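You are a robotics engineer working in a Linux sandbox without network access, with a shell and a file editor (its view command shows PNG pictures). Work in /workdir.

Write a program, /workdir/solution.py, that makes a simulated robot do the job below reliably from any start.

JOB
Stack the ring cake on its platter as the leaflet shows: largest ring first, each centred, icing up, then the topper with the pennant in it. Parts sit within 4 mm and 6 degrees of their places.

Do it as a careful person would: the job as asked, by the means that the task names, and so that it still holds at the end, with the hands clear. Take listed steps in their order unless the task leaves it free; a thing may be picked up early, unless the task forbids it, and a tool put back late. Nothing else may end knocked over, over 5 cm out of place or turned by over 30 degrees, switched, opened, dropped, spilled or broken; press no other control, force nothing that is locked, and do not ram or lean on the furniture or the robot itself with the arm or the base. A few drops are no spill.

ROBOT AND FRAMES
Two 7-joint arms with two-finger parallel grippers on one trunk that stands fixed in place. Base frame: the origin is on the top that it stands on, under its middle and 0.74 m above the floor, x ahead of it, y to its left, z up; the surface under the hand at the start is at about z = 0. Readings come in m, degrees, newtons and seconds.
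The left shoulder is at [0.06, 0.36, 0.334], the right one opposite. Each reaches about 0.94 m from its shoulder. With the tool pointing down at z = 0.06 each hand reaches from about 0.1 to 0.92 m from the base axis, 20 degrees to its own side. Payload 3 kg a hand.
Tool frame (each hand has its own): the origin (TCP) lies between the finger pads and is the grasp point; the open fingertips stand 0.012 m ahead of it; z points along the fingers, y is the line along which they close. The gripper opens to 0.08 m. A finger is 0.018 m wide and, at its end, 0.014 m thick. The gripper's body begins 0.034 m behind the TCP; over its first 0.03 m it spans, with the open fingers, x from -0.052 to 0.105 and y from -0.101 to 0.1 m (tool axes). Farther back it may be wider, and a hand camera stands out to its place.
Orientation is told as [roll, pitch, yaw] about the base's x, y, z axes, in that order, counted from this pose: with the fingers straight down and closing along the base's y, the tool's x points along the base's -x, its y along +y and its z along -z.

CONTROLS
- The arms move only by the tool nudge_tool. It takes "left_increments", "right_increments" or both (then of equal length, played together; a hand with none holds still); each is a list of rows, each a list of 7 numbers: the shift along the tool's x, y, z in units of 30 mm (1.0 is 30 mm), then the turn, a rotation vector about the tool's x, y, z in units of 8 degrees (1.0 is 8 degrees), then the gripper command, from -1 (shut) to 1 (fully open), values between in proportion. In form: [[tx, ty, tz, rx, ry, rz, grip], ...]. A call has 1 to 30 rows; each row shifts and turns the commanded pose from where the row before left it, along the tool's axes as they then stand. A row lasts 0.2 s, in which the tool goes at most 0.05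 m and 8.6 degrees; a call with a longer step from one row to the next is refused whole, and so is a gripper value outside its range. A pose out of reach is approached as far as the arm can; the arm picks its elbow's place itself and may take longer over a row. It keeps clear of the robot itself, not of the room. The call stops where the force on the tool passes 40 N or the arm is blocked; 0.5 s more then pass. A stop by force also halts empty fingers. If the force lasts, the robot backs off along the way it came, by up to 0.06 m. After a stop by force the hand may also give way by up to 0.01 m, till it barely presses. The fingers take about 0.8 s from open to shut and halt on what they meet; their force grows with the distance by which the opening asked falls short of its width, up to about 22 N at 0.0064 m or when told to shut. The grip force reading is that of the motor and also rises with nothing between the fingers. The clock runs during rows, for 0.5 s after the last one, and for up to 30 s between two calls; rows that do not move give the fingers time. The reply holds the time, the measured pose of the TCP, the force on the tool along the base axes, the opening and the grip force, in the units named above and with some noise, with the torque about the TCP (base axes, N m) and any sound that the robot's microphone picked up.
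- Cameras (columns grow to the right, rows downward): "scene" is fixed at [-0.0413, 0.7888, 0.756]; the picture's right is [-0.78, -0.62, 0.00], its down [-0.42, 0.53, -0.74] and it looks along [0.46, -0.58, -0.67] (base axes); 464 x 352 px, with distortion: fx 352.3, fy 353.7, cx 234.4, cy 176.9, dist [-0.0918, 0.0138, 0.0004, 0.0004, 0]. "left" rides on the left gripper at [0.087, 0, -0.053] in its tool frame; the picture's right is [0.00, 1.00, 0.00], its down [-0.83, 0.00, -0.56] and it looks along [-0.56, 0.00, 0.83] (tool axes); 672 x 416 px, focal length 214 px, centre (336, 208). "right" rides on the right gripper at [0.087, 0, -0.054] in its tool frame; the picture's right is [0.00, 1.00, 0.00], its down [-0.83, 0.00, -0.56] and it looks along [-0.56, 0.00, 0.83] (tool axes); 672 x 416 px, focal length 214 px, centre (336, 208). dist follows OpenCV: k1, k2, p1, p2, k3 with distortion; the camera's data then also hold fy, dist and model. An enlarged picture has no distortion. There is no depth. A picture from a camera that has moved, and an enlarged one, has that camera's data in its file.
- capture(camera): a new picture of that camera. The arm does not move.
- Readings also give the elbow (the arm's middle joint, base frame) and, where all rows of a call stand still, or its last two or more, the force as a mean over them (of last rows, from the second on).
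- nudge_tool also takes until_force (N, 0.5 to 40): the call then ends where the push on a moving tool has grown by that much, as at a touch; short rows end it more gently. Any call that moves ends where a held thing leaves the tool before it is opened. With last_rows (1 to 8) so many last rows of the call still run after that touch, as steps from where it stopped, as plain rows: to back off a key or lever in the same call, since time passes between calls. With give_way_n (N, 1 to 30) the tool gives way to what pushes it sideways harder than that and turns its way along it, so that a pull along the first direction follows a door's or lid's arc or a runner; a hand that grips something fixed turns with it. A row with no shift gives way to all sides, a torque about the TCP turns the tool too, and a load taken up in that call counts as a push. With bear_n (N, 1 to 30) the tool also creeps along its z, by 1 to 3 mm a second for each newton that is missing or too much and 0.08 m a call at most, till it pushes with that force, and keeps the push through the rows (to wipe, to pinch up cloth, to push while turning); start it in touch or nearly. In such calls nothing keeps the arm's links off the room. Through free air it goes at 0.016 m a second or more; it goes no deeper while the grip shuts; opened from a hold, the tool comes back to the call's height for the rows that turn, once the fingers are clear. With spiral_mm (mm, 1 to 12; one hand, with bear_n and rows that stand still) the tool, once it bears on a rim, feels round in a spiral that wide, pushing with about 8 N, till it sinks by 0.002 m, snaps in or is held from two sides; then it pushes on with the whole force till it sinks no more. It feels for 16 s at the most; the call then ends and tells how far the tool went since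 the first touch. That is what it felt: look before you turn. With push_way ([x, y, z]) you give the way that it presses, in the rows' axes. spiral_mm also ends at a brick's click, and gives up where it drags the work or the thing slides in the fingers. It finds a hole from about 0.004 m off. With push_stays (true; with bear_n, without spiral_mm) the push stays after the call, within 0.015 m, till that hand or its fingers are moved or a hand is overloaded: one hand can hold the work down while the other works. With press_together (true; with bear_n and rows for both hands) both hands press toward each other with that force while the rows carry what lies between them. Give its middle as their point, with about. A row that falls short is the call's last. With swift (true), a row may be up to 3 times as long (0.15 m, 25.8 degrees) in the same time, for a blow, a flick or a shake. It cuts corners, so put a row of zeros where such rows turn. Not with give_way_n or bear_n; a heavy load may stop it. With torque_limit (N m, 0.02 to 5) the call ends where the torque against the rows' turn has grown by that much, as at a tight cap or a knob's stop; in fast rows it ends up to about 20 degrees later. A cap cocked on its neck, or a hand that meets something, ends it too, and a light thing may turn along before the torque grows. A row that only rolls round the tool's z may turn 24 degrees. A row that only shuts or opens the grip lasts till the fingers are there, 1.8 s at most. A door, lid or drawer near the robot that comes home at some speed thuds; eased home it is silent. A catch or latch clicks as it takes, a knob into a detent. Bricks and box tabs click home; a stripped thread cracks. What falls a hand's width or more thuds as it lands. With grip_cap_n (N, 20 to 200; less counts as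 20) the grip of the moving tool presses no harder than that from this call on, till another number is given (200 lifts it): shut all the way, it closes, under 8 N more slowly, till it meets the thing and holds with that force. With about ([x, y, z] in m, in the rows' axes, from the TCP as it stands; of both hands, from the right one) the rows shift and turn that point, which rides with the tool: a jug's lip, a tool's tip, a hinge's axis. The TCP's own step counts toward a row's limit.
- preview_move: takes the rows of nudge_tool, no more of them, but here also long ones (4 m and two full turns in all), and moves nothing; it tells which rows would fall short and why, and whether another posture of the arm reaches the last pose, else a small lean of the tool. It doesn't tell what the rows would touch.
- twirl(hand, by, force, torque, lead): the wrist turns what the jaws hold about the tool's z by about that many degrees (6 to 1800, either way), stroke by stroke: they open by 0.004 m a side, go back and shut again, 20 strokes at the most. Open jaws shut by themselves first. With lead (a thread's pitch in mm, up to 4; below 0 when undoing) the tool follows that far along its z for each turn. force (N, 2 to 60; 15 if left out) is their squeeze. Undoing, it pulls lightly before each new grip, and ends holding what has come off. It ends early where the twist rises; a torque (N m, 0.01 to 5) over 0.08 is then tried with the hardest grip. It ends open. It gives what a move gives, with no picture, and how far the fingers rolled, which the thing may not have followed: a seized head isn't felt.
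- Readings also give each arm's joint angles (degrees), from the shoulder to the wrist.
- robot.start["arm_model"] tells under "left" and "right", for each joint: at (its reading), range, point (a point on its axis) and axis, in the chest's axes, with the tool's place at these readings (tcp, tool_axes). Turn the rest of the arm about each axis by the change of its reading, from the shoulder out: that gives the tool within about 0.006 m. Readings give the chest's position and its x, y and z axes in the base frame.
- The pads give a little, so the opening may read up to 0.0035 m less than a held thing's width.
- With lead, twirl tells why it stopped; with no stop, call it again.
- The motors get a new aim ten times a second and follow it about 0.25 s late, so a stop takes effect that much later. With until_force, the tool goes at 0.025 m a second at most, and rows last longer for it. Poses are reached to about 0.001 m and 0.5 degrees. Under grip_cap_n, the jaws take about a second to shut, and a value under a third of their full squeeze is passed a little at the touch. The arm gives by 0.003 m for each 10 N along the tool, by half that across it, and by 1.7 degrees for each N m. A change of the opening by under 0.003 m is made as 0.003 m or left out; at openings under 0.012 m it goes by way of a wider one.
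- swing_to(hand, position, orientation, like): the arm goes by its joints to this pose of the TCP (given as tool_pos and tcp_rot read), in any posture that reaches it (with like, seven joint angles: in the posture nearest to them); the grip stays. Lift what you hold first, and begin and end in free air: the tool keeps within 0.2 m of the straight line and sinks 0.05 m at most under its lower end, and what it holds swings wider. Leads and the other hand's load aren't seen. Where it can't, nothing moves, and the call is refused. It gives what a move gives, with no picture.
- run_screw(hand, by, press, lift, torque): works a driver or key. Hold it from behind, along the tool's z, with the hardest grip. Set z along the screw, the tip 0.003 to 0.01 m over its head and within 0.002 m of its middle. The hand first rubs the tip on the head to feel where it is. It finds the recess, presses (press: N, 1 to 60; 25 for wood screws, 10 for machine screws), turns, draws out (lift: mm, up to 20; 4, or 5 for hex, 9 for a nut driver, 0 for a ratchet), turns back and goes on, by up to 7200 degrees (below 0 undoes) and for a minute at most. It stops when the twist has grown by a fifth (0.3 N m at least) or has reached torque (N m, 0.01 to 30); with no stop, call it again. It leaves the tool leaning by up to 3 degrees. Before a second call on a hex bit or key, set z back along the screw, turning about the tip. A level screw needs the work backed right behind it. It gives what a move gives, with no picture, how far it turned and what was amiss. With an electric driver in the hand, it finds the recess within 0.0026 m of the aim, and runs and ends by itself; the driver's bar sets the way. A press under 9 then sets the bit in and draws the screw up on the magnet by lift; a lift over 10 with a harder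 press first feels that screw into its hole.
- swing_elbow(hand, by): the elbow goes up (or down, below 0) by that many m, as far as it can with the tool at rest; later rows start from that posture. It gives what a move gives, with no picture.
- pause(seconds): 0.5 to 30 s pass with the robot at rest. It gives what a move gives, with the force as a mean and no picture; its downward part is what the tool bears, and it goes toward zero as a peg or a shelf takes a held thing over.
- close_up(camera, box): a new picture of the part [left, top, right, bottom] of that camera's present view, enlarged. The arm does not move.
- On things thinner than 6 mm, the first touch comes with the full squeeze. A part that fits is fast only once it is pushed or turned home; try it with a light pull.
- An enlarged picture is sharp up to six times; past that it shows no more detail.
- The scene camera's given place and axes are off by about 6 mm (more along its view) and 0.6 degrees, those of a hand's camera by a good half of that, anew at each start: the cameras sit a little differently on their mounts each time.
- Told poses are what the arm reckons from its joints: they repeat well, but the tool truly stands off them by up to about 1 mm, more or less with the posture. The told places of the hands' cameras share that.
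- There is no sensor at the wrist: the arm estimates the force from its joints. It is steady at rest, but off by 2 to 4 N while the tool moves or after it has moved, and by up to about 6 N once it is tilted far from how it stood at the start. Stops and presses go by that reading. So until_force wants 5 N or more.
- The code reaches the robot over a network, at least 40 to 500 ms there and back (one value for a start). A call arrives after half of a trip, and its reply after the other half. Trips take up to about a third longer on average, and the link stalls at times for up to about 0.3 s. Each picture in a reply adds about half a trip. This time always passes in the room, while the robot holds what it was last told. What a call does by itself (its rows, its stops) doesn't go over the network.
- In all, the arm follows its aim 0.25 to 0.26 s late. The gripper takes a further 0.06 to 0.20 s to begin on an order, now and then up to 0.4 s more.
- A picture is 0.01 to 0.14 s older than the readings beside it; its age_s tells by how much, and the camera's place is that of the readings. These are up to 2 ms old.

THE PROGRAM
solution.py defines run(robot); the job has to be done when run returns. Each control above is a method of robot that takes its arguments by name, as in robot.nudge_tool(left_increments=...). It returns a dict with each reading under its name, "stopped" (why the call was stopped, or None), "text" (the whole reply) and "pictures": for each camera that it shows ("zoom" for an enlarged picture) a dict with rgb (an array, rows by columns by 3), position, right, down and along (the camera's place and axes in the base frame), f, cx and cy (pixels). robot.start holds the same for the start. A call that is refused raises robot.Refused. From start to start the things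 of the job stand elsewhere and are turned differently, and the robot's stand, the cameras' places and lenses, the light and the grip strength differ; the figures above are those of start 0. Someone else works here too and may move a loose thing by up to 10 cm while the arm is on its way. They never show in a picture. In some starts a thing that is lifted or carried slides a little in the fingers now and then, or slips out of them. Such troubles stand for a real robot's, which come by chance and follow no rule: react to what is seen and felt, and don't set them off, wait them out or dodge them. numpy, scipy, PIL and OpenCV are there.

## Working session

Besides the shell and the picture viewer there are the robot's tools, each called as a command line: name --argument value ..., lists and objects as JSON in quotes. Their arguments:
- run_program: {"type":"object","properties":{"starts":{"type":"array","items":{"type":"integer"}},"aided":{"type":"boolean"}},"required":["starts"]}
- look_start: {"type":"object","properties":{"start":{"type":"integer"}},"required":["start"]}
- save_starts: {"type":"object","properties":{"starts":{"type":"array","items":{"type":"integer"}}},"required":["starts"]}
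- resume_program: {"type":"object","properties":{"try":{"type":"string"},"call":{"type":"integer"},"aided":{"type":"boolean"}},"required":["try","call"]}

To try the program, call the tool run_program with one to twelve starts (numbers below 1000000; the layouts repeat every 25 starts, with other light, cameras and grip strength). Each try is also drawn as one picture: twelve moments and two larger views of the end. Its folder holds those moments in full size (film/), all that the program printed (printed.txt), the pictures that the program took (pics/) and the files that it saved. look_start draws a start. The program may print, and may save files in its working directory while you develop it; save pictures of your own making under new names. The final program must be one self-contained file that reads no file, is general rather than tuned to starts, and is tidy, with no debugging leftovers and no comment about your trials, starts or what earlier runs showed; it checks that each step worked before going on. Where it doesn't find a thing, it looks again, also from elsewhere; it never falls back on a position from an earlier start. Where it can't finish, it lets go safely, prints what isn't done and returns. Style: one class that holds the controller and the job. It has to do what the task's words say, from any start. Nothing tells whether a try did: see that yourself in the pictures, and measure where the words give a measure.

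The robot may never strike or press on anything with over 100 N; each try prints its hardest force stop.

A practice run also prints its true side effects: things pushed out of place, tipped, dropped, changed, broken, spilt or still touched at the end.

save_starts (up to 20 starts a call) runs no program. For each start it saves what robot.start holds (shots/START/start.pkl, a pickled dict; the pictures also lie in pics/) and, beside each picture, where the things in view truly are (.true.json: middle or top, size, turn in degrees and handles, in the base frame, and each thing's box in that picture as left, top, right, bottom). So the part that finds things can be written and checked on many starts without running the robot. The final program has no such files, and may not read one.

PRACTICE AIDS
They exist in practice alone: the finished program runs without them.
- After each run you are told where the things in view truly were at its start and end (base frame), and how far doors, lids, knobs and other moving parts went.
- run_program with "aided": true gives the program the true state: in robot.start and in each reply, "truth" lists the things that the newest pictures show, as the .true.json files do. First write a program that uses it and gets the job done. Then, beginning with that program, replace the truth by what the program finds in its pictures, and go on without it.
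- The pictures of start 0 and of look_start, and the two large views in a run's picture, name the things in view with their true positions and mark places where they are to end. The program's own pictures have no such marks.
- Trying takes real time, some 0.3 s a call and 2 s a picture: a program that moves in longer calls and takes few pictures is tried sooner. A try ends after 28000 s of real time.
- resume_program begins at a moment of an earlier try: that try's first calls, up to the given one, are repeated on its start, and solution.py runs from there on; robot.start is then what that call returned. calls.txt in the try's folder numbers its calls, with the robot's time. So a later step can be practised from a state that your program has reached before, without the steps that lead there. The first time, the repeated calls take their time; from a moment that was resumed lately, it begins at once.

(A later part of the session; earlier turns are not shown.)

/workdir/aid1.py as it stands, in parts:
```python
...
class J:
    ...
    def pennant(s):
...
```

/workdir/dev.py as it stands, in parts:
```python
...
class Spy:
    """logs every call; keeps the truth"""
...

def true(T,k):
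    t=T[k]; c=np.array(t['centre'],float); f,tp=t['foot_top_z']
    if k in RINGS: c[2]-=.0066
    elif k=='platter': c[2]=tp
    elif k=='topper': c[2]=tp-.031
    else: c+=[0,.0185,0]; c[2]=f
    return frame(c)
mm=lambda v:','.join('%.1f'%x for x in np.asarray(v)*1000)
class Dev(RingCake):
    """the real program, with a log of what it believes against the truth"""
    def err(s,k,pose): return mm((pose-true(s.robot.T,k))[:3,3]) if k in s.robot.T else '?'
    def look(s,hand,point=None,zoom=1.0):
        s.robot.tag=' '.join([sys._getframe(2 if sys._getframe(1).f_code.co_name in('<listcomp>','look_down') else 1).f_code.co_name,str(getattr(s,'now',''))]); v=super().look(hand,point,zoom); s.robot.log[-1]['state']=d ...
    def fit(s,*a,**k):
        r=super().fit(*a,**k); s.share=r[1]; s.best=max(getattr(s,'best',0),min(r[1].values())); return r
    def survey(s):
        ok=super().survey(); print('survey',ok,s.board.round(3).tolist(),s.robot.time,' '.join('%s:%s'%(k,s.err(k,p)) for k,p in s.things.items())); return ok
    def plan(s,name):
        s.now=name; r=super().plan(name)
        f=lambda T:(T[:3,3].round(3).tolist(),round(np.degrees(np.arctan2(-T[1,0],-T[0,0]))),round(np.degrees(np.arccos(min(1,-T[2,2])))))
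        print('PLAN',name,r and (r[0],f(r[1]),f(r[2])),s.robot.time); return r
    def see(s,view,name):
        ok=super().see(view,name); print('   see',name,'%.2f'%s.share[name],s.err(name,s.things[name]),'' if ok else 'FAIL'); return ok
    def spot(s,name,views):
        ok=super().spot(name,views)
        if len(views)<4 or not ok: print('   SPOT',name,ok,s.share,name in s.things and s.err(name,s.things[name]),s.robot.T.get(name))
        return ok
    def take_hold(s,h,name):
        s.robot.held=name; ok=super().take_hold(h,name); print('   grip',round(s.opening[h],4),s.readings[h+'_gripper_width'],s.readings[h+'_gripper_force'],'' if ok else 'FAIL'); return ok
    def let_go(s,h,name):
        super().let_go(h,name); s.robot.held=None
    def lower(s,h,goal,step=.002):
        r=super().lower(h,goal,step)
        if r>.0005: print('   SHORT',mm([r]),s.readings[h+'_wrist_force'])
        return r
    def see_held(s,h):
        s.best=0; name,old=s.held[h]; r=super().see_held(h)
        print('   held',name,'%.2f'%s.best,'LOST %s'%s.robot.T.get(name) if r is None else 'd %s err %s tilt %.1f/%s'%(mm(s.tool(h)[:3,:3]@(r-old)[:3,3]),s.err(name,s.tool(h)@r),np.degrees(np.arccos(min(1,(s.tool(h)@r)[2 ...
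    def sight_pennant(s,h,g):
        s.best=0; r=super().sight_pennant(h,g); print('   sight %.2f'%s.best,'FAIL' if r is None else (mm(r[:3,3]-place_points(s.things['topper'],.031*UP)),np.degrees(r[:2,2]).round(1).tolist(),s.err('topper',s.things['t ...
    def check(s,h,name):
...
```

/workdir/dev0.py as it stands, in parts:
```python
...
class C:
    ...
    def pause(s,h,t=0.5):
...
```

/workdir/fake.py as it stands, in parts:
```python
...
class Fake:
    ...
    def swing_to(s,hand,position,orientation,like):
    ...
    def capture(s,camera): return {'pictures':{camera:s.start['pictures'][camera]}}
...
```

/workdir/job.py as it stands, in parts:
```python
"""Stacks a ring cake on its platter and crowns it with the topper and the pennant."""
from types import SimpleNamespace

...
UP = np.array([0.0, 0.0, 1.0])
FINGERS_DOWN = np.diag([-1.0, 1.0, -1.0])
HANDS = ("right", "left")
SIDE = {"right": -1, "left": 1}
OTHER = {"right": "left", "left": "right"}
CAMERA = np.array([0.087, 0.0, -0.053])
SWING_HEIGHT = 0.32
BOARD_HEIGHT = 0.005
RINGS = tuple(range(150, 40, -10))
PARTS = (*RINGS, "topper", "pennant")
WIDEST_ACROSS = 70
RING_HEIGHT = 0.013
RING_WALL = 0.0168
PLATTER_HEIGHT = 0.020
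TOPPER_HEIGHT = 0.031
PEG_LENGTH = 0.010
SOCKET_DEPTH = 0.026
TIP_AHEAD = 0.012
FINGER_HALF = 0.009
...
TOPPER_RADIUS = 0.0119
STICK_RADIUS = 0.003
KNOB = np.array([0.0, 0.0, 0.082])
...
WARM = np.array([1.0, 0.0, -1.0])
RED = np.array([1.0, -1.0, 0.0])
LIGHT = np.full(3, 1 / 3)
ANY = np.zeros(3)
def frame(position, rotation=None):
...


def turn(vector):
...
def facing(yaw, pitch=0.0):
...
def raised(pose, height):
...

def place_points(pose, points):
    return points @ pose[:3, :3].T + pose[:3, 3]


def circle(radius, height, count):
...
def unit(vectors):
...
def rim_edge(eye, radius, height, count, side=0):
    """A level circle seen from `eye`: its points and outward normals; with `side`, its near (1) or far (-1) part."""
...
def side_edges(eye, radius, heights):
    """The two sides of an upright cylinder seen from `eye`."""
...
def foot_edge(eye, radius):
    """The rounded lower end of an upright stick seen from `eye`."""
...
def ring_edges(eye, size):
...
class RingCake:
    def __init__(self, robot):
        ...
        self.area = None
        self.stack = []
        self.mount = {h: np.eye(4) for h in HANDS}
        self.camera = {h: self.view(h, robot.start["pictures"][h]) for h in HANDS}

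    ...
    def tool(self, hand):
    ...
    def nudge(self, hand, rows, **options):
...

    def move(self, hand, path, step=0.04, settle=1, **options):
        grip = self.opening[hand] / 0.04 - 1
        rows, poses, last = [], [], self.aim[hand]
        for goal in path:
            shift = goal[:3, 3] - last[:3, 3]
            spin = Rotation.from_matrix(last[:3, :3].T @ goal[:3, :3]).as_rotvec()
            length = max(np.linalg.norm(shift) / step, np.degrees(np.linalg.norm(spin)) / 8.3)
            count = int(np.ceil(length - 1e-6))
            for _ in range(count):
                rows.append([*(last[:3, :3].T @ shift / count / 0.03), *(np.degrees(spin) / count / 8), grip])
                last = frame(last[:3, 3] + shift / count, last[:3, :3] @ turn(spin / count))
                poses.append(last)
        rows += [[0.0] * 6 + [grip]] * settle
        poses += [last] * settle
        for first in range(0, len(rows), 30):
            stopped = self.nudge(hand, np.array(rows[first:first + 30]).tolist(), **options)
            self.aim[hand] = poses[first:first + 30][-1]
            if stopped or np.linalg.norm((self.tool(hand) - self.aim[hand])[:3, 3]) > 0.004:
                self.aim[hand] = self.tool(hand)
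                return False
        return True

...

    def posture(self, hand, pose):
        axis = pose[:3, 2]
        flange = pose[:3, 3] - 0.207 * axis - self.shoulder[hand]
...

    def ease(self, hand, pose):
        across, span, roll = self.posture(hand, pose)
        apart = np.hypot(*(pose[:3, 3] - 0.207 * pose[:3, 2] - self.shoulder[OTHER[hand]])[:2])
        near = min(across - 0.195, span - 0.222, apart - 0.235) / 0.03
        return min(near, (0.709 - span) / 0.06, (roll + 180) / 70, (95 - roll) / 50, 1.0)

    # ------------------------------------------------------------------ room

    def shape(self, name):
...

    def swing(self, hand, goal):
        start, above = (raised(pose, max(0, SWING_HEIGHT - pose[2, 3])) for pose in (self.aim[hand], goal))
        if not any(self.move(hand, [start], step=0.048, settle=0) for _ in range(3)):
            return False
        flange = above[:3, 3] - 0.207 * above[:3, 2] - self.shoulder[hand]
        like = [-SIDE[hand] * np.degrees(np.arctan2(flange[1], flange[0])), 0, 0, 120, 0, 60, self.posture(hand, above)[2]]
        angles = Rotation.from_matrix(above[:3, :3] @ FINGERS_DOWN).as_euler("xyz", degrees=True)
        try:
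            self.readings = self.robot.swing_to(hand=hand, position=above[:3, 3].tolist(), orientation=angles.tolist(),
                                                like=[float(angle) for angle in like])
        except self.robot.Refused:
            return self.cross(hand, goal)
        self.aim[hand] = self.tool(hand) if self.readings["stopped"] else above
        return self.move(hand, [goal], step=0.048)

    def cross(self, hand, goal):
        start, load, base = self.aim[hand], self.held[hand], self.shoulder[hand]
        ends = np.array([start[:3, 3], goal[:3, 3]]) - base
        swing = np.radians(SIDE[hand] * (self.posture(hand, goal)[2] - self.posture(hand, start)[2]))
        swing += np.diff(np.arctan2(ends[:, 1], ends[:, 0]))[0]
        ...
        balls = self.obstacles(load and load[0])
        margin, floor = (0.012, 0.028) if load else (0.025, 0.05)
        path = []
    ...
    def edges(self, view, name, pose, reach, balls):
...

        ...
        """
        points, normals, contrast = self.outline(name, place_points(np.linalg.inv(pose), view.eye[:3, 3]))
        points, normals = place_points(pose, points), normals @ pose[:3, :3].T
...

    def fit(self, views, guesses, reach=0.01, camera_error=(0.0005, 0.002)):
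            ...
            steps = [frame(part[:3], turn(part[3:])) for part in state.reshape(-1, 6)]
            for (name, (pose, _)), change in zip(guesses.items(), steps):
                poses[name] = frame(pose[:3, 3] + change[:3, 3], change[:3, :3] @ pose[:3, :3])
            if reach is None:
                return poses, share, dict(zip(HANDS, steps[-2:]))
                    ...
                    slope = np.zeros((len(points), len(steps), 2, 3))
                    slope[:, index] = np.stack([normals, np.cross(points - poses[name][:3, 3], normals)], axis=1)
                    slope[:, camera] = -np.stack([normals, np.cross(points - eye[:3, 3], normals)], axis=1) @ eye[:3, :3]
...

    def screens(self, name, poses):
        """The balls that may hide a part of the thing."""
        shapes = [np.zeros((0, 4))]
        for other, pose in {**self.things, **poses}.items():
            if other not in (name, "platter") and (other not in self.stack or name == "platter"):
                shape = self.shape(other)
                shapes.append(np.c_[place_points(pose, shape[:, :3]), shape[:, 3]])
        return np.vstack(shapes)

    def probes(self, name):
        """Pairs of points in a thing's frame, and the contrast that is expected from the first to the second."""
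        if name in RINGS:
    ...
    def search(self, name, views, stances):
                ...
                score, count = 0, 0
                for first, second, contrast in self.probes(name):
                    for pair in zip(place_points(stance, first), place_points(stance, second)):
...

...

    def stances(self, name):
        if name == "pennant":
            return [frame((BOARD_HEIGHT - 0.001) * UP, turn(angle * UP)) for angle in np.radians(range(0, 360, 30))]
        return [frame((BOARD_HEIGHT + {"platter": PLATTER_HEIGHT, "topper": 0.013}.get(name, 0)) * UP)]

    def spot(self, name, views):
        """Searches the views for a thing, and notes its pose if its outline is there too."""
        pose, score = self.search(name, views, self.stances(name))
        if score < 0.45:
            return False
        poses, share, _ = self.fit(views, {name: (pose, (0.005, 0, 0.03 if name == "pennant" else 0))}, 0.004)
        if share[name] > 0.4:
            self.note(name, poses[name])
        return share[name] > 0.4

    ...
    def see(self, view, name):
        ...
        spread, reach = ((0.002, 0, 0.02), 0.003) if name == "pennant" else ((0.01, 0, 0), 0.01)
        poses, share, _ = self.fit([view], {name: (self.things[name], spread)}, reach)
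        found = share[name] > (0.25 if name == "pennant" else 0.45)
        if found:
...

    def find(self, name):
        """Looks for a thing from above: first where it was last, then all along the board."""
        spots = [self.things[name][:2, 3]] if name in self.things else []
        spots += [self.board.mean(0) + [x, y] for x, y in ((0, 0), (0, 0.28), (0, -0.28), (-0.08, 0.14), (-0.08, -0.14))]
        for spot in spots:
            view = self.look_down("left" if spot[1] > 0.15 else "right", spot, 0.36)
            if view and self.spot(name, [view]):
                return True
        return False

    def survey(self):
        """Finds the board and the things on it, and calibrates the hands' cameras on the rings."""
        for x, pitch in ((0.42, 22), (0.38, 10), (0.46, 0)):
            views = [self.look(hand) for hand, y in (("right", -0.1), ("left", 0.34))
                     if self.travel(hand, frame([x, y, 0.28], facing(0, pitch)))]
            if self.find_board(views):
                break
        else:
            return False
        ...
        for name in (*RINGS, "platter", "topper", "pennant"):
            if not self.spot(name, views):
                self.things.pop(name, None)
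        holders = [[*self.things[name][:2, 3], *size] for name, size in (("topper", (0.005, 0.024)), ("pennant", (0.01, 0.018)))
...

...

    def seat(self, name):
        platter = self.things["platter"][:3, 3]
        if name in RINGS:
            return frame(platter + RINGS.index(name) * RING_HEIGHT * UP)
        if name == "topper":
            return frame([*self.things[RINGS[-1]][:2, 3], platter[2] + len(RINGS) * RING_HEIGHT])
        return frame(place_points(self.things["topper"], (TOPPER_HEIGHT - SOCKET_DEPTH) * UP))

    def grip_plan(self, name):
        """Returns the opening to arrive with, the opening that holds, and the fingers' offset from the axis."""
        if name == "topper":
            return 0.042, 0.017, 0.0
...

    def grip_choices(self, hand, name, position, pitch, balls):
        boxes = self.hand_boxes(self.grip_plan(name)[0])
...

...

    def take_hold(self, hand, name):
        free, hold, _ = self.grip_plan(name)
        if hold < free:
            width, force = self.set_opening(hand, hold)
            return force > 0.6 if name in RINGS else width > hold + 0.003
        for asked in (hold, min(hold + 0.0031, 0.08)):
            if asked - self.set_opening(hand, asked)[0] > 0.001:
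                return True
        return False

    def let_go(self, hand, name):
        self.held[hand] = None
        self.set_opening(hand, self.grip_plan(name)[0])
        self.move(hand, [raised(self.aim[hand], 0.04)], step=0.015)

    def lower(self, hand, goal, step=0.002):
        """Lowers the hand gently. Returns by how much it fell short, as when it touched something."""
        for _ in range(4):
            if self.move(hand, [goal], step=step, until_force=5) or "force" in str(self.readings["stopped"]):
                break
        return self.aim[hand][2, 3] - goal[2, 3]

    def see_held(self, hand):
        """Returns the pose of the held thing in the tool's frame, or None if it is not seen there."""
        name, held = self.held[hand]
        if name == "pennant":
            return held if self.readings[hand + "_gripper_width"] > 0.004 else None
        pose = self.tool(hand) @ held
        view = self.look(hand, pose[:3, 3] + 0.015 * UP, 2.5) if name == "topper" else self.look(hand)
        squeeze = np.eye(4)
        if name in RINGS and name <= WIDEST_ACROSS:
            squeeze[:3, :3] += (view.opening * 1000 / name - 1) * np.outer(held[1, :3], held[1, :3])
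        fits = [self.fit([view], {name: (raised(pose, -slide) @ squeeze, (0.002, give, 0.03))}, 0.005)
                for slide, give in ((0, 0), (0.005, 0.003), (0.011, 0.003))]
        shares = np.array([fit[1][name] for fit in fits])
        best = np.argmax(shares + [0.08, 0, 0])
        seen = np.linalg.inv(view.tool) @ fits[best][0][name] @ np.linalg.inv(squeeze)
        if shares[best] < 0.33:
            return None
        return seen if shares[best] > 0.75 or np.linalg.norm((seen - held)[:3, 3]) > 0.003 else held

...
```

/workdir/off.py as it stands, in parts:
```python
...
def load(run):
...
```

```bash
cd /workdir && cp job.py job_v2.py && cat > edit1.py <<'E'
import re
s=open('job.py').read()
def rep(a,b,n=1):
    global s
    assert s.count(a)>=1,a
    assert n==0 or s.count(a)==n,(s.count(a),a)
    s=s.replace(a,b)
def method(name,new):
    global s
    m=re.search(r'^    def %s\(.*?(?=^    def |^    # ---|^\ndef run)'%name,s,re.S|re.M); assert m,name
    s=s[:m.start()]+(new.strip('\n')+'\n\n' if new else '')+s[m.end():]
rep('''def place_points(''','''def upright(pose):
    """Tells whether a thing stands, rather than lies."""
    return pose[2, 2] > 0.8


def sideways(pose):
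    """Tells whether a hand's fingers point to the side, rather than down."""
    return pose[2, 2] > -0.7


def between(before, after):
    """The shift and the rotation vector that lead from one pose to another, in the axes of the first."""
    change = np.linalg.inv(before) @ after
    return change[:3, 3], Rotation.from_matrix(change[:3, :3]).as_rotvec()


def waypoints(path, step):
    """Fills a path with poses that are one row's shift and turn apart at the most."""
    poses = path[:1]
    for before, after in zip(path, path[1:]):
        shift, spin = between(before, after)
        count = int(np.ceil(max(np.linalg.norm(shift) / step, np.degrees(np.linalg.norm(spin)) / 8.3) - 1e-6))
        poses += [before @ frame(part * shift, turn(part * spin)) for part in np.linspace(0, 1, count + 1)[1:]]
    return poses


def place_points(''')
method('move','''
    def move(self, hand, path, step=0.04, settle=1, **options):
        """Moves a hand through a list of poses. Fails if it meets something, falls short or loses its load."""
        for _ in range(12):
            poses = waypoints([self.aim[hand], *path], step)
            poses += poses[-1:] * settle
            rows = [np.r_[shift / 0.03, np.degrees(spin) / 8, self.opening[hand] / 0.04 - 1].tolist()
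                    for shift, spin in map(between, poses, poses[1:31])]
            stopped = self.nudge(hand, rows, **options) if rows else None
            self.aim[hand], path = poses[len(rows)], poses[len(rows) + 1:]
            if stopped or np.linalg.norm((self.tool(hand) - self.aim[hand])[:3, 3]) > 0.004:
                self.aim[hand] = self.tool(hand)
                if "left the tool" not in str(stopped) or not self.feels_hold(hand):
                    return False
                nearest = np.linalg.norm((poses - self.aim[hand]) * [0.3, 0.3, 0.3, 1], axis=(1, 2)).argmin()
                path = poses[nearest + 1:] or poses[-1:]
            elif not path:
                return True
        return False
''')
rep('''    def posture(self, hand, pose):
''','''    def feels_hold(self, hand):
        """Tells whether something keeps the fingers from closing or from spreading."""
        for _ in range(3):
            width, force = self.readings[hand + "_gripper_width"], self.readings[hand + "_gripper_force"]
            if (force > 0.35 and width > 0.004) or self.opening[hand] - width > 0.0006:
                return True
            self.readings = self.robot.pause(seconds=0.5)
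        return False

    def posture(self, hand, pose):
        """How far the wrist is from the shoulder, across the tool and in all, and the angle of the last joint."""
''')
rep('''    def ease(self, hand, pose):
        across, span, roll = self.posture(hand, pose)
''','''    def ease(self, hand, pose):
        """Rates how well an arm reaches a pose: 1 with room to spare, below 0 not at all."""
        if sideways(pose):
            outward = (pose[:3, 3] - self.shoulder[hand]) * [1, 1, 0]
            aligned = unit(pose[:3, 2] * [1, 1, 0]) @ unit(turn(-0.9 * SIDE[hand] * UP) @ outward)
            return min((aligned - 0.95) / 0.05, (np.linalg.norm(outward) - 0.5) / 0.05, -2 * pose[2, 0])
        across, span, roll = self.posture(hand, pose)
''')
method('swing','''
    def swing(self, hand, goal):
        """Brings a hand to a pose by its joints, high above everything."""
        start, above = (raised(pose, max(0, SWING_HEIGHT + 0.1 * sideways(pose) - pose[2, 3]))
                        for pose in (self.aim[hand], goal))
        if not self.move(hand, [start], step=0.048, settle=0):
            return False
        flange = above[:3, 3] - 0.207 * above[:3, 2] - self.shoulder[hand]
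        wrist = (100, 60, -140) if sideways(goal) else (0, 60, self.posture(hand, above)[2])
        like = np.r_[-SIDE[hand] * np.degrees(np.arctan2(flange[1], flange[0])), 0, 0, 120, wrist]
        angles = Rotation.from_matrix(above[:3, :3] @ FINGERS_DOWN).as_euler("xyz", degrees=True)
        try:
            self.readings = self.robot.swing_to(hand=hand, position=above[:3, 3].tolist(),
                                                orientation=angles.tolist(), like=like.tolist())
        except self.robot.Refused:
            return not sideways(goal) and self.cross(hand, goal)
        self.aim[hand] = self.tool(hand) if self.readings["stopped"] else above
        return not self.readings["stopped"] and self.move(hand, [goal], step=0.048)
''')
rep('margin, floor = (0.012, 0.028) if load','margin, floor = (0.016, 0.028) if load')
method('outline','''
    def outline(self, name, pose, eye):
        """A thing's edges seen from `eye`, in its own frame: points, normals, and the contrast that falls across."""
        eye = place_points(np.linalg.inv(pose), eye)
        if name in self.stack and name in RINGS:
            points, normals = ring_edges(eye, name)
            inner = np.hypot(points[:, 0], points[:, 1]) < name / 2000 - RING_WALL / 2
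            parts = [(points[inner], normals[inner], WARM if name > 130 else LIGHT)]
        elif name in RINGS:
            parts = [(*ring_edges(eye, name), WARM)]
        elif name == "platter":
            parts = [(*rim_edge(eye, 0.0795, 0, 120), LIGHT), (*rim_edge(eye, 0.083, 0, 120), -LIGHT)]
        elif name == "topper":
            side = -1 if eye[2] > TOPPER_HEIGHT else 1
            parts = [(*rim_edge(eye, TOPPER_RADIUS, TOPPER_HEIGHT, 48, side), -side * RED),
                     (*rim_edge(eye, TOPPER_RADIUS, 0.0231, 48, 1), RED),
                     (*rim_edge(eye, TOPPER_RADIUS, 0.0159, 48, 1), -RED),
                     (*rim_edge(eye, TOPPER_RADIUS, 0.0071, 48, 1), RED),
                     (*side_edges(eye, TOPPER_RADIUS, np.r_[0.009:0.0151:0.001, 0.024:0.0301:0.001]), RED)]
            if unit(eye - TOPPER_HEIGHT * UP)[2] > 0.2:
                parts.append((*rim_edge(eye, 0.00345, TOPPER_HEIGHT, 32), -LIGHT))
        else:
            grips = [np.linalg.inv(load[1])[2, 3] for load in self.held.values() if load and load[0] == name]
            bare = grips or not upright(pose)
            top = 0.014 if grips and unit(eye[:2])[1] < -0.9 else min([0.071, *grips]) - 0.019
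            parts = [(*side_edges(eye, STICK_RADIUS, np.arange(0.003 if bare else 0.029, top, 0.001)), ANY),
                     (*side_edges(eye, 0.0045, KNOB[2] + np.linspace(-0.001, 0.001, 5)), WARM)]
            if bare:
                parts.append((*foot_edge(eye, STICK_RADIUS), ANY))
        return [np.vstack([np.broadcast_to(part[column], part[0].shape) for part in parts]) for column in range(3)]
''')
rep('self.outline(name, place_points(np.linalg.inv(pose), view.eye[:3, 3]))','self.outline(name, pose, view.eye[:3, 3])')
rep('''                poses[name] = frame(pose[:3, 3] + change[:3, 3], change[:3, :3] @ pose[:3, :3])
''','''                poses[name] = frame(pose[:3, 3] + change[:3], turn(pose[:3, :3] @ change[3:]) @ pose[:3, :3])
''')
rep('for (name, (pose, _)), change in zip(guesses.items(), steps):','for (name, (pose, _)), change in zip(guesses.items(), state.reshape(-1, 6)):')
rep('''np.stack([normals, np.cross(points - poses[name][:3, 3], normals)], axis=1)''','''np.stack([normals, np.cross(points - poses[name][:3, 3], normals) @ poses[name][:3, :3]], axis=1)''')
method('screens','''
    def screens(self, name, poses):
        """The balls that may hide a part of the thing."""
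        shapes = [np.zeros((0, 4))]
        on_top = name in self.stack or any(load and load[0] == name for load in self.held.values())
        for other, pose in {**self.things, **poses}.items():
            if other not in (name, "platter") and not (on_top and other in self.stack):
                shape = self.shape(other)
                shapes.append(np.c_[place_points(pose, shape[:, :3]), shape[:, 3]])
        return np.vstack(shapes)
''')
method('probes','''
    def probes(self, name, stance):
        """Pairs of points in a thing's frame, and the contrast that is expected from the first to the second."""
        if name in RINGS:
            middle = name / 2000 - RING_WALL / 2
            return [(circle(middle + side * 0.006, 0.008, 16), circle(middle + side * 0.0145, 0.008, 16), WARM / 0.8)
                    for side in (1, -1)]
        if name == "platter":
            return [(circle(radius, 0, 32), circle(0.0812, 0, 32), LIGHT / 0.3) for radius in (0.076, 0.086)]
        if name == "topper" and upright(stance):
            return [(circle(0.006, 0.026, 12), circle(0.026, 0.026, 12), RED / 0.6)]
        if name == "topper":
            arc = circle(TOPPER_RADIUS, 0, 8)[3:6]
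            low, white, high, flange = (arc + height * UP for height in (0.0115, 0.0195, 0.027, 0.003))
            return [(low, white, RED / 0.6), (high, white, RED / 0.6), (low, flange * [1.3, 1.3, 1], RED / 0.6),
                    (high[::2], high[::2] * [0, 2.4, 1], RED / 0.6), (flange * [1.3, 1.3, 1], low, LIGHT / 0.5)]
        flag = np.array([[0, -0.01, 0.059], [0, -0.01, 0.069], [0, -0.018, 0.064], [0, -0.028, 0.064]])
        pairs = [(np.outer([0.03, 0.037, 0.044, 0.05], UP), flag, WARM / 1.2), (np.tile(KNOB, (4, 1)), flag, WARM / 2)]
        if upright(stance):
            return pairs + [(np.tile(KNOB, (6, 1)), circle(0.01, KNOB[2], 6), WARM / 0.6)]
        stick = np.outer([0.005, 0.018, 0.032, 0.046, 0.082], UP)
        return pairs + [(stick, stick + [0, side * 0.009, 0], WARM / 0.6) for side in (1, -1)]
''')
rep('for first, second, contrast in self.probes(name):','for first, second, contrast in self.probes(name, stance):')
method('stances','''
    def stances(self, name):
        """The ways in which a thing may rest on the board, each as a list of poses; the usual one comes first."""
        if name == "pennant":
            ways = [(-0.001, [0], 30), (0.003, [89, -89], 6)]
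        elif name == "topper":
            ways = [(0.013, [0], 360), (0.016, [99], 12)]
        elif name == "platter":
            ways = [(PLATTER_HEIGHT, [0], 360)]
        else:
            ways = [(0, [0], 360)]
        return [[frame((BOARD_HEIGHT + height) * UP, facing(heading, tilt) @ FINGERS_DOWN)
                 for tilt in tilts for heading in range(0, 360, step)] for height, tilts, step in ways]
''')
method('spot','''
    def spot(self, name, views, ways=None):
        """Searches the views for a thing, and notes the pose that explains the most of its outline."""
        best, best_share = None, 0.45
        for stances in ways or self.stances(name):
            pose, score = self.search(name, views, stances)
            if score > 0.45 and best_share < 0.8:
                spread = (0.005, 0.002, 0.1) if pose[2, 2] < 0.99 else (0.005, 0, 0.03 * (name == "pennant"))
                poses, share, _ = self.fit(views, {name: (pose, spread)}, 0.004)
                if share[name] > best_share:
                    best, best_share = poses[name], share[name]
        if best is not None:
            self.note(name, best)
        return best is not None
''')
rep('''        poses, share, _ = self.fit([view], {name: (self.things[name], spread)}, reach)
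''','''        if not upright(self.things[name]):
            spread, reach = (0.003, 0.0005, 0.04), 0.005
        poses, share, _ = self.fit([view], {name: (self.things[name], spread)}, reach)
''')
method('find','''
    def find(self, name):
        """Looks for a thing from above: first where it was last, then all along the board."""
        spots = [self.things.pop(name)[:2, 3]] if name in self.things else []
        spots += [self.board.mean(0) + shift for shift in ((0, 0), (0, 0.28), (0, -0.28), (-0.08, 0.14), (-0.08, -0.14))]
        for spot in spots:
            hand = "left" if spot[1] > 0.15 else "right"
            view = self.look_down(hand, spot, 0.36)
            if view and self.spot(name, [view]):
                if self.things[name][2, 2] > 0.99:
                    return True
                spot = self.things[name][:2, 3]
                views = [self.look_down(hand, spot + shift, 0.25) for shift in ((0.05, 0.07), (0.05, -0.07))]
                if self.spot(name, [view, *filter(None, views)]):
                    return True
                del self.things[name]
        return False
''')
rep('pose, score = self.search(name, views, self.stances(name))\n            if score > 0.45:\n                self.things','pose, score = self.search(name, views, self.stances(name)[0])\n            if score > 0.45:\n                self.things')
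rep('if not self.spot(name, views):\n                self.things.pop','if not self.spot(name, views, self.stances(name)[:1]):\n                self.things.pop')
method('seat','''
    def seat(self, name):
        """The pose in which a part is to end. Each ring is turned against the one below, so that it beds in calmly."""
        platter = self.things["platter"][:3, 3]
        if name in RINGS:
            level = RINGS.index(name)
            return frame(platter + level * RING_HEIGHT * UP, turn(np.radians(15) * level * UP))
        if name == "topper":
            return frame([*(self.things[RINGS[-1]][:2, 3] + platter[:2]) / 2, platter[2] + len(RINGS) * RING_HEIGHT])
        return frame(place_points(self.things["topper"], (TOPPER_HEIGHT - SOCKET_DEPTH) * UP))
''')
method('grasp','''
    def grasp(self, name, yaw, pitch):
        """The pose of the hand in the frame of the thing that it holds."""
        rotation, lean = facing(yaw, pitch), np.radians(pitch)
        if name in RINGS:
            back = TIP_AHEAD + (FINGER_HALF * np.sin(lean) - 0.0065) / np.cos(lean)
            return frame(0.008 * UP - back * rotation[:, 2] + self.grip_plan(name)[2] * facing(yaw)[:, 0], rotation)
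        if abs(pitch) < 45:
            return frame((0.02 if name == "topper" else 0.071) * UP, rotation)
        height, back = (0.02, 0.006) if name == "topper" else (0.044, 0.01 + FINGER_HALF * np.cos(lean))
        return frame(height * UP - back * rotation[:, 2], rotation)
''')
method('grip_choices','''
    def grip_choices(self, hand, name, pose, pitch, balls):
        """The ways to hold a thing in a pose with level jaws: a score, the wrist's roll, the yaw and the hand's pose."""
        boxes = self.hand_boxes(self.grip_plan(name)[0])
        balls = balls[np.linalg.norm(balls[:, :2] - pose[:2, 3], axis=1) < 0.25]
        choices = []
        for yaw in range(0, 360, 10):
            grasp = pose @ self.grasp(name, yaw, pitch)
            ease = min(self.ease(hand, grasp), self.ease(hand, raised(grasp, 0.05)))
            if ease > 0 and abs(grasp[2, 1]) < 0.1 and (upright(pose) or (grasp[2, 2] < -0.85 and grasp[2, 0] > -0.2)):
                room = min(self.clearance(raised(grasp, z), boxes, balls) for z in (0, 0.03, 0.07))
                if room > 0.001:
                    choices.append((ease + 2 * min(room / 0.012, 1), self.posture(hand, grasp)[2], yaw, grasp))
        return choices
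''')
method('plan','''
    def plan(self, name, goals):
        """Chooses how to bring a thing to one of the goals: the hand, its grip on the thing, and its pose at the end."""
        best, best_score, pose = None, -np.inf, self.things[name]
        room, cake = self.obstacles(name), self.obstacles(name, "platter", *self.stack)
        pitches = (-85, -75, 90) if not upright(pose) else (0,) if name == "pennant" else (0, 10, 18, 24)
        for hand, pitch, goal in product(HANDS, pitches, goals):
            picks = self.grip_choices(hand, name, pose, pitch, cake if name in self.stack else room)
            drops = self.grip_choices(hand, name, goal, pitch, cake if upright(pose) else room)
            effort = abs(pose[1, 3] - self.shoulder[hand][1]) + upright(pose) * pitch / 25
            roll = self.posture(hand, self.aim[hand])[2]
            for (pick_score, pick_roll, yaw, _), (drop_score, drop_roll, drop_yaw, release) in product(picks, drops):
                twist = 0 if sideways(release) else abs(drop_roll - pick_roll)
                if twist > 150 or (name in RINGS and name <= WIDEST_STAGGERED and (drop_yaw - yaw) % 30):
                    continue
                if name == "pennant" and yaw % 180 != 90 * upright(pose):
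                    continue
                score = pick_score + drop_score - twist / 150 - abs(pick_roll - roll) / 500 - effort
                score += 0.5 * (name == "pennant" and drop_yaw == yaw)
                if score > best_score:
                    best, best_score = (hand, self.grasp(name, yaw, pitch), release), score
        return best
''')
rep('from types import SimpleNamespace','from itertools import product\nfrom types import SimpleNamespace')
rep('WIDEST_ACROSS = 70\n','WIDEST_ACROSS = 70\nWIDEST_STAGGERED = 80\n')
i=s.index('    def take_hold(')
s=s[:i]+'''    def take_hold(self, hand, name):
        """Closes the fingers on a thing, or spreads them in a large ring, and tells whether they met it."""
        free, hold, _ = self.grip_plan(name)
        if hold < free:
            width, force = self.set_opening(hand, hold)
            return force > 0.6 if name in RINGS else width > hold + 0.003
        for asked in (hold, min(hold + 0.0031, 0.08)):
            if asked - self.set_opening(hand, asked)[0] > 0.001:
                return True
        return False

    def let_go(self, hand, name):
        """Frees the fingers and draws the hand back."""
        if self.held[hand]:
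            self.things[name] = self.tool(hand) @ self.held[hand][1]
        self.held[hand] = None
        self.set_opening(hand, self.grip_plan(name)[0])
        way = -self.aim[hand][:3, 2] if sideways(self.aim[hand]) else UP
        self.move(hand, [frame(0.04 * way) @ self.aim[hand]], step=0.015)

    def lower(self, hand, path, step=0.002):
        """Lowers the hand gently. Returns by how much it fell short, as when it touched something."""
        self.move(hand, path, step=step, until_force=5)
        return self.aim[hand][2, 3] - path[-1][2, 3]

    def see_held(self, hand):
        """Returns the pose of the held ring or topper in the tool's frame, or None if it is not seen there."""
        name, held = self.held[hand]
        pose = self.tool(hand) @ held
        view = self.look(hand, place_points(pose, 0.015 * UP), 2.5) if name == "topper" else self.look(hand)
        squeeze = np.eye(4)
        if name in RINGS and name <= WIDEST_ACROSS:
            squeeze[:3, :3] += (view.opening * 1000 / name - 1) * np.outer(held[1, :3], held[1, :3])
        fits = [self.fit([view], {name: (raised(pose, -slide) @ squeeze, (0.002, give, 0.03))}, 0.005)
                for slide, give in ((0, 0), (0.005, 0.003), (0.011, 0.003))]
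        shares = np.array([fit[1][name] for fit in fits])
        best = np.argmax(shares + [0.08, 0, 0])
        seen = np.linalg.inv(view.tool) @ fits[best][0][name] @ np.linalg.inv(squeeze)
        slide = np.linalg.norm((seen - held)[:3, 3])
        if shares[best] < 0.4 or slide > 0.014:
            return None
        return seen if shares[best] > 0.75 or (shares[best] > 0.6 and slide > 0.003) else held

    def check_hold(self, hand):
        """Tells whether the hand still has its load, by touch and by sight, and notes how it lies in the fingers."""
        name, held = self.held[hand]
        felt = self.feels_hold(hand)
        seen = self.see_held(hand) if name != "pennant" else None
        if felt or (seen is not None and seen is not held):
            self.held[hand] = (name, held if seen is None else seen)
            return True
        self.fallen = True
        self.let_go(hand, name)
        return False

    def pick(self, hand, name, grip):
        """Takes a thing, after two more looks at it on the way down. Fails if it has moved or isn't held well."""
        self.opening[hand] = self.grip_plan(name)[0]
        guide = "platter" if name in self.stack else name
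        for height in (0.075, 0.03):
            before = self.things[name]
            above = raised(before @ grip, height)
            if not (self.travel(hand, above) if height > 0.05 else self.move(hand, [above])):
                return False
            middle = place_points(before, (0.035 if name == "pennant" or upright(before) else 0.015) * UP)
            view = self.look(hand, middle, 2) if guide in ("topper", "pennant") else self.look(hand)
            if not self.see(view, guide) or np.linalg.norm((self.things[name] - before)[:3, 3]) > 0.006:
                return False
        grasp = self.things[name] @ grip
        self.move(hand, [raised(grasp, 0.024)], settle=0)
        if name == "pennant" and not upright(self.things[name]):
            short = self.lower(hand, [raised(grasp, 0.004), raised(grasp, -0.004)], 0.0015) - 0.008
            self.move(hand, [raised(self.aim[hand], 0.0008)])
        else:
            short = self.lower(hand, [grasp], 0.003)
        if short > 0.002 or not self.take_hold(hand, name):
            self.let_go(hand, name)
            return False
        held = np.linalg.inv(self.tool(hand)) @ self.things[name]
        held[1, 3] = 0  # the fingers centre what they hold
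        self.held[hand] = (name, held)
        if name in self.stack:
            self.stack.remove(name)
        self.move(hand, [raised(grasp, 0.03)], step=0.012)
        if self.check_hold(hand) and name in RINGS and np.linalg.norm((self.held[hand][1] - held)[:3, 3]) > 0.004:
            self.set_down(hand, grasp)
        return self.held[hand] is not None

    def set_down(self, hand, release):
        """Sets the load down on what lies below the given pose of the hand."""
        name = self.held[hand][0]
        above = raised(release, 0.03)
        if self.swing(hand, above) if sideways(self.aim[hand]) else self.cross(hand, above):
            self.lower(hand, [raised(release, 0.001)])
        self.let_go(hand, name)

    def over_seat(self, hand, rotation, gap):
        """The pose of the hand in which what it holds stands upright, that far above its seat."""
        name, held = self.held[hand]
        rotation = turn(np.cross(rotation @ held[:3, 2], UP)) @ rotation
        return frame(self.seat(name)[:3, 3] + gap * UP - rotation @ held[:3, 3], rotation)

    def carry(self, hand, rotation):
        """Brings the load over its seat, and looks from there whether the platter is still where it was."""
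        name = self.held[hand][0]
        gap = {"topper": PEG_LENGTH, "pennant": SOCKET_DEPTH + 0.006}.get(name, 0) + 0.014
        for _ in range(4):
            goal, before = self.over_seat(hand, rotation, gap), self.things["platter"]
            route = self.swing if sideways(goal) else self.cross
            if not route(hand, goal) or (name == "topper" and not self.check_hold(hand)):
                return False
            if not sideways(goal) and not self.see(self.look(hand), "platter"):
                self.move(hand, [raised(goal, 0.08)])
                if not self.spot("platter", [self.look(hand)]):
                    return False
            elif np.linalg.norm(self.things["platter"] - before) < 0.004:
                return self.feels_hold(hand)
        return False

    def put(self, hand, rotation):
        """Lowers a ring or the topper onto its seat and lets go once it is down."""
        name = self.held[hand][0]
        gaps = (PEG_LENGTH + 0.006, 0.0012) if name == "topper" else (0.008, 0.0023)
        path = [self.over_seat(hand, rotation, gap) for gap in gaps]
        if self.lower(hand, path, 0.003) > 0.002:
            self.move(hand, [raised(path[0], 0.008)])
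            return False
        self.let_go(hand, name)
        return True

    def sight_pennant(self, hand, guesses):
        """Measures the pennant against the topper with the cameras of both hands."""
        point = self.things["topper"][:3, 3] + 0.06 * UP
        views = [self.look(hand, point + 0.015 * UP, 1.3 if sideways(self.aim[hand]) else 2),
                 self.look(OTHER[hand], point, 3.5)]
        topper = self.fit(views, {"topper": (self.things["topper"], (0.003, 0.002, 0.02))}, 0.005)[0]["topper"]
        fits = [self.fit(views, {"topper": (topper, (0.002, 0.002, 0.02)), "pennant": (guess, (0.002, 0.002, 0.04))}, 0.002)
                for guess in guesses]
        poses, share, _ = max(fits, key=lambda fit: fit[1]["pennant"])
        if min(share.values()) < 0.5:
            return None
        self.things["topper"] = poses["topper"]
        return poses["pennant"]

    def insert(self, hand, rotation):
        """Guides the pennant's foot into the topper while the other hand's camera watches from the side."""
        watcher, turned = OTHER[hand], facing(135 * SIDE[hand], -37)
        eye = self.things["topper"][:3, 3] + 0.04 * UP - 0.26 * turned @ [-0.56, 0, 0.83]
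        self.working.add(watcher)
        if not self.cross(watcher, frame(eye - turned @ CAMERA, turned)):
            return False
        aside = np.cross(rotation[:, 1], UP)
        offsets = [y * aside - z * UP for y in (0, -0.003, 0.003) for z in np.arange(-0.003, 0.016, 0.003)]
        for attempt in range(6):
            pose = self.sight_pennant(hand, [frame(offset) @ self.tool(hand) @ self.held[hand][1] for offset in offsets])
            if pose is None or not self.feels_hold(hand):
                return False
            self.held[hand] = ("pennant", np.linalg.inv(self.tool(hand)) @ pose)
            miss = pose[:3, 3] - place_points(self.things["topper"], TOPPER_HEIGHT * UP)
            if miss[2] < 0.005 and np.hypot(*miss[:2]) < 0.0006 + 0.0002 * attempt:
                break
            lag = (self.aim[hand] - self.tool(hand))[:3, 3] * [1, 1, 0] * (miss[2] < 0.005)
            self.move(hand, [frame(lag) @ self.over_seat(hand, rotation, SOCKET_DEPTH + gap) for gap in (0.01, 0.003)], step=0.003)
            offsets = [-z * UP for z in np.arange(0, 0.01, 0.003)]
        else:
            return False
        if self.lower(hand, [raised(self.aim[hand], 0.002 - SOCKET_DEPTH - miss[2])]) > 0.008:
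            self.move(hand, [self.over_seat(hand, rotation, SOCKET_DEPTH + 0.02)], step=0.01)
            return False
        self.let_go(hand, "pennant")
        return True

    # ------------------------------------------------------------------ the job

    def see_seated(self, hand, name):
        """Looks for a part on top of the cake, and notes its pose if it is there."""
        seat = self.seat(name)
        if name == "pennant":
            guess = frame(seat[:3, 3], self.things[name][:3, :3])
            pose = self.sight_pennant(hand, [guess]) if len(self.working) == 2 else None
            self.things[name] = guess if pose is None else pose
            return pose is not None
        self.things[name] = seat
        view = self.look_down(hand, seat[:3, 3], max(0.3, seat[2, 3] + 0.2))
        return bool(view) and self.see(view, "platter") and self.see(view, name)

    def check(self, hand, name):
        """Finds a part anew, on the cake if it was last over it, and tells whether it sits in its place."""
        last = self.things[name]
        if np.hypot(*(last - self.seat(name))[:2, 3]) < 0.06:
            if name not in self.stack:
                self.stack.append(name)
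            if self.see_seated(hand, name):
                pose, seat = self.things[name], self.seat(name)
                centre = seat if name == "pennant" else self.things["platter"]
                level = pose[2, 2] > np.cos(np.radians(5)) and abs(pose[2, 3] - seat[2, 3]) < 0.003
                return level and np.hypot(*(pose - centre)[:2, 3]) < 0.003
            self.stack.remove(name)
        self.find(name)
        return False

    def install(self, hand, name, grip, release):
        """Takes a part and brings it to its seat or, lying, to a handier spot; what can't be placed is put back."""
        if not self.pick(hand, name, grip):
            return
        if not upright(release @ np.linalg.inv(grip)):
            self.set_down(hand, release)
            return
        for _ in range(3):
            deliver = self.insert if name == "pennant" else self.put
            if (self.carry(hand, release[:3, :3]) and deliver(hand, release[:3, :3])) or not self.held[hand]:
                return
            if not self.feels_hold(hand) and not self.check_hold(hand):
                return
            if OTHER[hand] in self.working:
                self.park(OTHER[hand])
        self.set_down(hand, self.things[name] @ grip)

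    def choose(self, name):
        """Plans the way to a part's seat or, for one that lies out of the way, to the middle of the board."""
        plan = self.plan(name, [self.seat(name)])
        if plan is None and not upright(self.things[name]):
            spot = frame([*self.board.mean(0) + [0, -0.15], 0])
            plan = self.plan(name, [spot @ stance for stance in self.stances(name)[1][::2] if stance[1, 2] > 0.4
                                    and stance[2, 0] < 0])
        return plan

    def build(self):
        """Installs the parts in their order, stepping back if a fall has upset one. Returns how many are in place."""
        done, attempts = 0, dict.fromkeys(PARTS, 0)
        while done < len(PARTS):
            name = PARTS[done]
            attempts[name] += 1
            plan = self.choose(name) if attempts[name] <= 8 and (name in self.things or self.find(name)) else None
            if plan is None:
                break
            hand, grip, release = plan
            self.fallen = False
            self.install(hand, name, grip, release)
            if self.check(hand, name):
                done += 1
            elif self.fallen and done and name not in self.stack and not self.check(hand, PARTS[done - 1]):
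                done -= 1
        return done

    def run(self):
        done = self.build() if self.survey() else 0
        for hand in sorted(self.working):
            self.park(hand)
        left = [f"ring of {name} mm" if name in RINGS else name for name in PARTS[done:]]
        print("Not in place: " + ", ".join(left) if left else "The cake is stacked, with topper and pennant.")


def run(robot):
    RingCake(robot).run()
'''
rep('        self.stack = []\n','        self.stack = []\n        self.fallen = False\n')
open('job.py','w').write(s)
E
python3 edit1.py && python3 -c "import job" && grep -n "any(self" job.py
```

```text
(no output)
```

```bash
cd /workdir && cat > ed.py <<'E'
import re
class Ed:
    def __init__(s,f='job.py'): s.f=f; s.s=open(f).read()
    def rep(s,a,b,n=1):
        assert s.s.count(a)>=1,a
        assert n==0 or s.s.count(a)==n,(s.s.count(a),a)
        s.s=s.s.replace(a,b)
    def method(s,name,new):
        m=re.search(r'^    def %s\(.*?(?=^    def |^    # ---|^\ndef run)'%name,s.s,re.S|re.M); assert m,name
        s.s=s.s[:m.start()]+(new.strip('\n')+'\n\n' if new else '')+s.s[m.end():]
    def __enter__(s): return s
    def __exit__(s,t,*a):
        if t is None: open(s.f,'w').write(s.s)
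E
cat > e.py <<'E'
from ed import Ed
with Ed() as e:
    e.rep('spots = [self.things.pop(name)[:2, 3]] if','spots = [self.things[name][:2, 3]] if')
    e.rep('''                    return True
                del self.things[name]
''','''                    return True
''')
    e.rep('''        self.find(name)
        return False

    def install''','''        if not self.find(name):
            del self.things[name]
        return False

    def install''')
    e.rep('''        self.set_down(hand, self.things[name] @ grip)
''','''        self.set_down(hand, self.things[name] @ grip)
        self.find("platter")
''')
    e.rep('''            middle = place_points(before, (0.035 if name == "pennant" or upright(before) else 0.015) * UP)
            view = self.look(hand, middle, 2) if''','''            view = self.look(hand, place_points(before, 0.035 * UP), 2) if''')
    e.rep('''        last = self.things[name]
        if np.hypot(*(last - self.seat(name))[:2, 3]) < 0.06:''','''        if np.hypot(*(self.things[name] - self.seat(name))[:2, 3]) < 0.06:''')
s=open('dev.py').read()
i=s.index('def true(T,k)')
s=s[:i]+'''def true(T,k):
    t=T[k]; c=np.array(t['centre'],float); f,tp=t['foot_top_z']
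    if k in RINGS: c[2]-=.0066
    elif k=='platter': c[2]=tp
    elif k=='topper': c[2]=tp-.031
    else: c+=[0,.0185,0]; c[2]=f
    return frame(c)
mm=lambda v:','.join('%.1f'%x for x in np.asarray(v)*1000)
brief=lambda t:t and '%s tilt %s yaw %s'%(t['centre'],t['tilt'],t['yaw'])
class Dev(RingCake):
    """the real program, with a log of what it believes against the truth"""
    inject={}; count=None; rng=None; lifted=False
    def err(s,k,pose):
        if k not in s.robot.T: return '?'
        if s.robot.T[k]['tilt']>8 or pose[2,2]<.99: return 'FALLEN mid %s tilt %.0f head %.0f | %s'%(place_points(pose,np.array({'topper':[0,0,.0105],'pennant':[0,-.0185,.0425]}.get(k,[0,0,.0065]))).round(3).tolist(),np.degrees(np.arccos(min(1,pose[2,2]))),np.degrees(np.arctan2(pose[1,2],pose[0,2])),brief(s.robot.T[k]))
        return mm((pose-true(s.robot.T,k))[:3,3])
    def look(s,hand,point=None,zoom=1.0):
        s.robot.tag=' '.join([sys._getframe(2 if sys._getframe(1).f_code.co_name in('<listcomp>','look_down') else 1).f_code.co_name,str(getattr(s,'now',''))]); v=super().look(hand,point,zoom); s.robot.log[-1]['state']=dict(things=dict(s.things),stack=list(s.stack),held=dict(s.held),mount=dict(s.mount),board=s.board,fixtures=s.fixtures,opening=dict(s.opening),working=set(s.working)); s.robot.tag=''; return v
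    def nudge(s,h,rows,**o):
        if s.count is not None and s.held[h]:
            if s.count<len(rows):
                rows=[list(r) for r in rows[:s.count+1]]+[[0.]*7]; s.count=None; g=rows[0][6]
                for r in rows[-2:]: r[6]=min(1,g+.5)
                super().nudge(h,rows); print('   INJECT',s.held[h][0],s.readings[h+'_tool_pos'],'call',len(s.robot.log)-1); super().nudge(h,[[0.]*6+[g]]*2); return 'the held thing left the tool'
            s.count-=len(rows)
        return super().nudge(h,rows,**o)
    def pick(s,h,name,grip):
        s.count=None; ok=super().pick(h,name,grip)
        if ok and s.inject.get(name,0)>s.rng.random(): s.count=int(s.rng.integers(0,17)); s.inject={**s.inject,name:s.inject[name]/4}
        return ok
    def fit(s,*a,**k):
        r=super().fit(*a,**k); s.share=r[1]; s.best=max(getattr(s,'best',0),min(r[1].values())); return r
    def survey(s):
        ok=super().survey(); print('survey',ok,s.board.round(3).tolist(),s.robot.time,' '.join('%s:%s'%(k,s.err(k,p)) for k,p in s.things.items())); return ok
    def plan(s,name,goals):
        s.now=name; r=super().plan(name,goals)
        f=lambda T:(T[:3,3].round(3).tolist(),round(np.degrees(np.arctan2(-T[0,1],T[1,1]))),round(np.degrees(np.arccos(min(1,-T[2,2])))))
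        print('PLAN',name,r and (r[0],f(s.things[name]@r[1]),f(r[2])),s.robot.time,len(s.robot.log)-1); return r
    def see(s,view,name):
        ok=super().see(view,name); print('   see',name,'%.2f'%s.share[name],s.err(name,s.things[name]),'' if ok else 'FAIL'); return ok
    def spot(s,name,views,ways=None):
        s.best=0; ok=super().spot(name,views,ways)
        if len(views)<4 or not ok: print('   SPOT',name,ok,'%.2f'%s.best,s.err(name,s.things[name]) if ok else brief(s.robot.T.get(name)),len(s.robot.log)-1)
        return ok
    def take_hold(s,h,name):
        s.robot.held=name; ok=super().take_hold(h,name); print('   grip',round(s.opening[h],4),s.readings[h+'_gripper_width'],s.readings[h+'_gripper_force'],'z',s.readings[h+'_tool_pos'][2],'' if ok else 'FAIL'); return ok
    def let_go(s,h,name):
        s.count=None; super().let_go(h,name); s.robot.held=None
    def lower(s,h,path,step=.002):
        r=super().lower(h,path,step)
        if r>.0005: print('   SHORT',mm([r]),s.readings[h+'_wrist_force'])
        return r
    def see_held(s,h):
        s.best=0; name,old=s.held[h]; r=super().see_held(h)
        print('   held',name,'%.2f'%s.best,'UNSEEN %s'%brief(s.robot.T.get(name)) if r is None else 'd %s err %s tilt %.1f/%s'%(mm(s.tool(h)[:3,:3]@(r-old)[:3,3]),s.err(name,s.tool(h)@r),np.degrees(np.arccos(min(1,(s.tool(h)@r)[2,2]))),s.robot.T[name]['tilt']),s.readings[h+'_gripper_width'],s.readings[h+'_gripper_force']); return r
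    def check_hold(s,h):
        name=s.held[h][0]; ok=super().check_hold(h)
        if not ok: print('   LOST',name,s.readings[h+'_tool_pos'],s.robot.time)
        return ok
    def sight_pennant(s,h,g):
        s.best=0; r=super().sight_pennant(h,g); print('   sight %.2f'%s.best,'FAIL' if r is None else (mm(r[:3,3]-place_points(s.things['topper'],.031*UP)),np.degrees(r[:2,2]).round(1).tolist(),s.err('topper',s.things['topper']))); return r
    def check(s,h,name):
        ok=super().check(h,name); T=s.robot.T; print('   check',name,'' if ok else 'FAIL',name in s.things and mm((s.things[name]-s.seat(name))[:3,3]),'true',mm((true(T,name)-true(T,'platter'))[:3,3]),T[name]['tilt'],s.robot.time); return ok
def run(robot,inject={}):
    sys.stdout=open('out.txt','w',buffering=1); spy=Spy(robot); j=Dev(spy); j.inject=inject; j.rng=np.random.default_rng(int(np.asarray(robot.start['pictures']['scene']['rgb']).sum()))
    try: j.run()
    except Exception:
        import traceback; traceback.print_exc(file=sys.stdout)
    finally:
        try: spy.capture(camera='scene')
        except Exception: pass
        print('END',' '.join('%s:%s'%(k,','.join('%.0f'%x for x in (true(spy.T,k)-true(spy.T,'platter'))[:2,3]*1000)+('/%d'%spy.T[k]['tilt'] if spy.T[k]['tilt']>2 else '')) for k in PARTS if k in spy.T),spy.time)
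        pickle.dump(spy.log,open('log.pkl','wb'))
'''
open('dev.py','w').write(s)
E
python3 e.py && cat > t14.py <<'E'
from off import *
import time
for run,k in(('017_start7','topper'),('015_start8','pennant')):
    L,j=load(run); j.mount=[e for e in L if 'state' in e][-1]['state']['mount']; st=[e for e in L if 'state' in e][-1]['state']; j.board=st['board']
    g=j.ground(0); j.area=np.all(np.abs(g[..., :2] - j.board.mean(0)) < np.ptp(j.board, axis=0) / 2 + 0.02, axis=2)
    I=[i for i,e in enumerate(L) if e['m']=='capture' and k in e['T'] and e['T'][k]['tilt']>60 and e['hand'] in HANDS]
    print(run,len(I),L[-1]['T'][k]['centre'],L[-1]['T'][k]['yaw'])
    for i in I[:: max(1,len(I)//5)]:
        j.things={a:b for a,b in st['things'].items() if a!=k}; j.stack=[a for a in st['stack'] if a!=k]
        v=V(j,L,i); t=time.time(); sc=[round(float(j.search(k,[v],w)[1]),2) for w in j.stances(k)]; ok=j.spot(k,[v])
        print(i,v.eye[:3,3].round(2),sc,ok,ok and (j.things[k][:3,3].round(3).tolist(),j.things[k][:3,2].round(2).tolist(),round(j.fit([v],{k:(j.things[k],(.001,0,0))},.002)[1][k],2)),round(time.time()-t,1))
        if ok: keep=j.things[k]
    j.things[k]=keep; t=time.time(); p=j.choose(k); print(p and (p[0],(keep@p[1]).round(2)[:3],p[2].round(2)[:3]),time.time()-t)
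E
python3 t14.py
```

```text
017_start7 11 [0.409, 0.304, 0.02] 105.0
476 [0.49 0.27 0.35] [0.74, 0.83] True ([0.42, 0.306, 0.021], [-0.96, -0.23, -0.18], np.float64(0.88)) 0.9
484 [0.36 0.43 0.35] [0.72, 0.9] True ([0.419, 0.307, 0.022], [-0.95, -0.25, -0.17], np.float64(1.0)) 0.8
508 [0.4  0.3  0.35] [0.74, 0.93] True ([0.42, 0.306, 0.021], [-0.96, -0.23, -0.18], np.float64(0.99)) 0.8
516 [0.36 0.43 0.35] [0.73, 0.91] True ([0.419, 0.306, 0.022], [-0.96, -0.24, -0.17], np.float64(0.99)) 0.9
540 [0.4  0.3  0.35] [0.74, 0.93] True ([0.42, 0.306, 0.021], [-0.96, -0.23, -0.17], np.float64(0.99)) 0.9
548 [0.36 0.43 0.35] [0.73, 0.9] True ([0.419, 0.307, 0.022], [-0.95, -0.26, -0.16], np.float64(1.0)) 0.8
None 0.24265837669372559Traceback (most recent call last):
  File "/workdir/t14.py", line 4, in <module>
    L,j=load(run); j.mount=[e for e in L if 'state' in e][-1]['state']['mount']; st=[e for e in L if 'state' in e][-1]['state']; j.board=st['board']
                           ~~~~~~~~~~~~~~~~~~~~~~~~~~~~~~^^^^
IndexError: list index out of range
```

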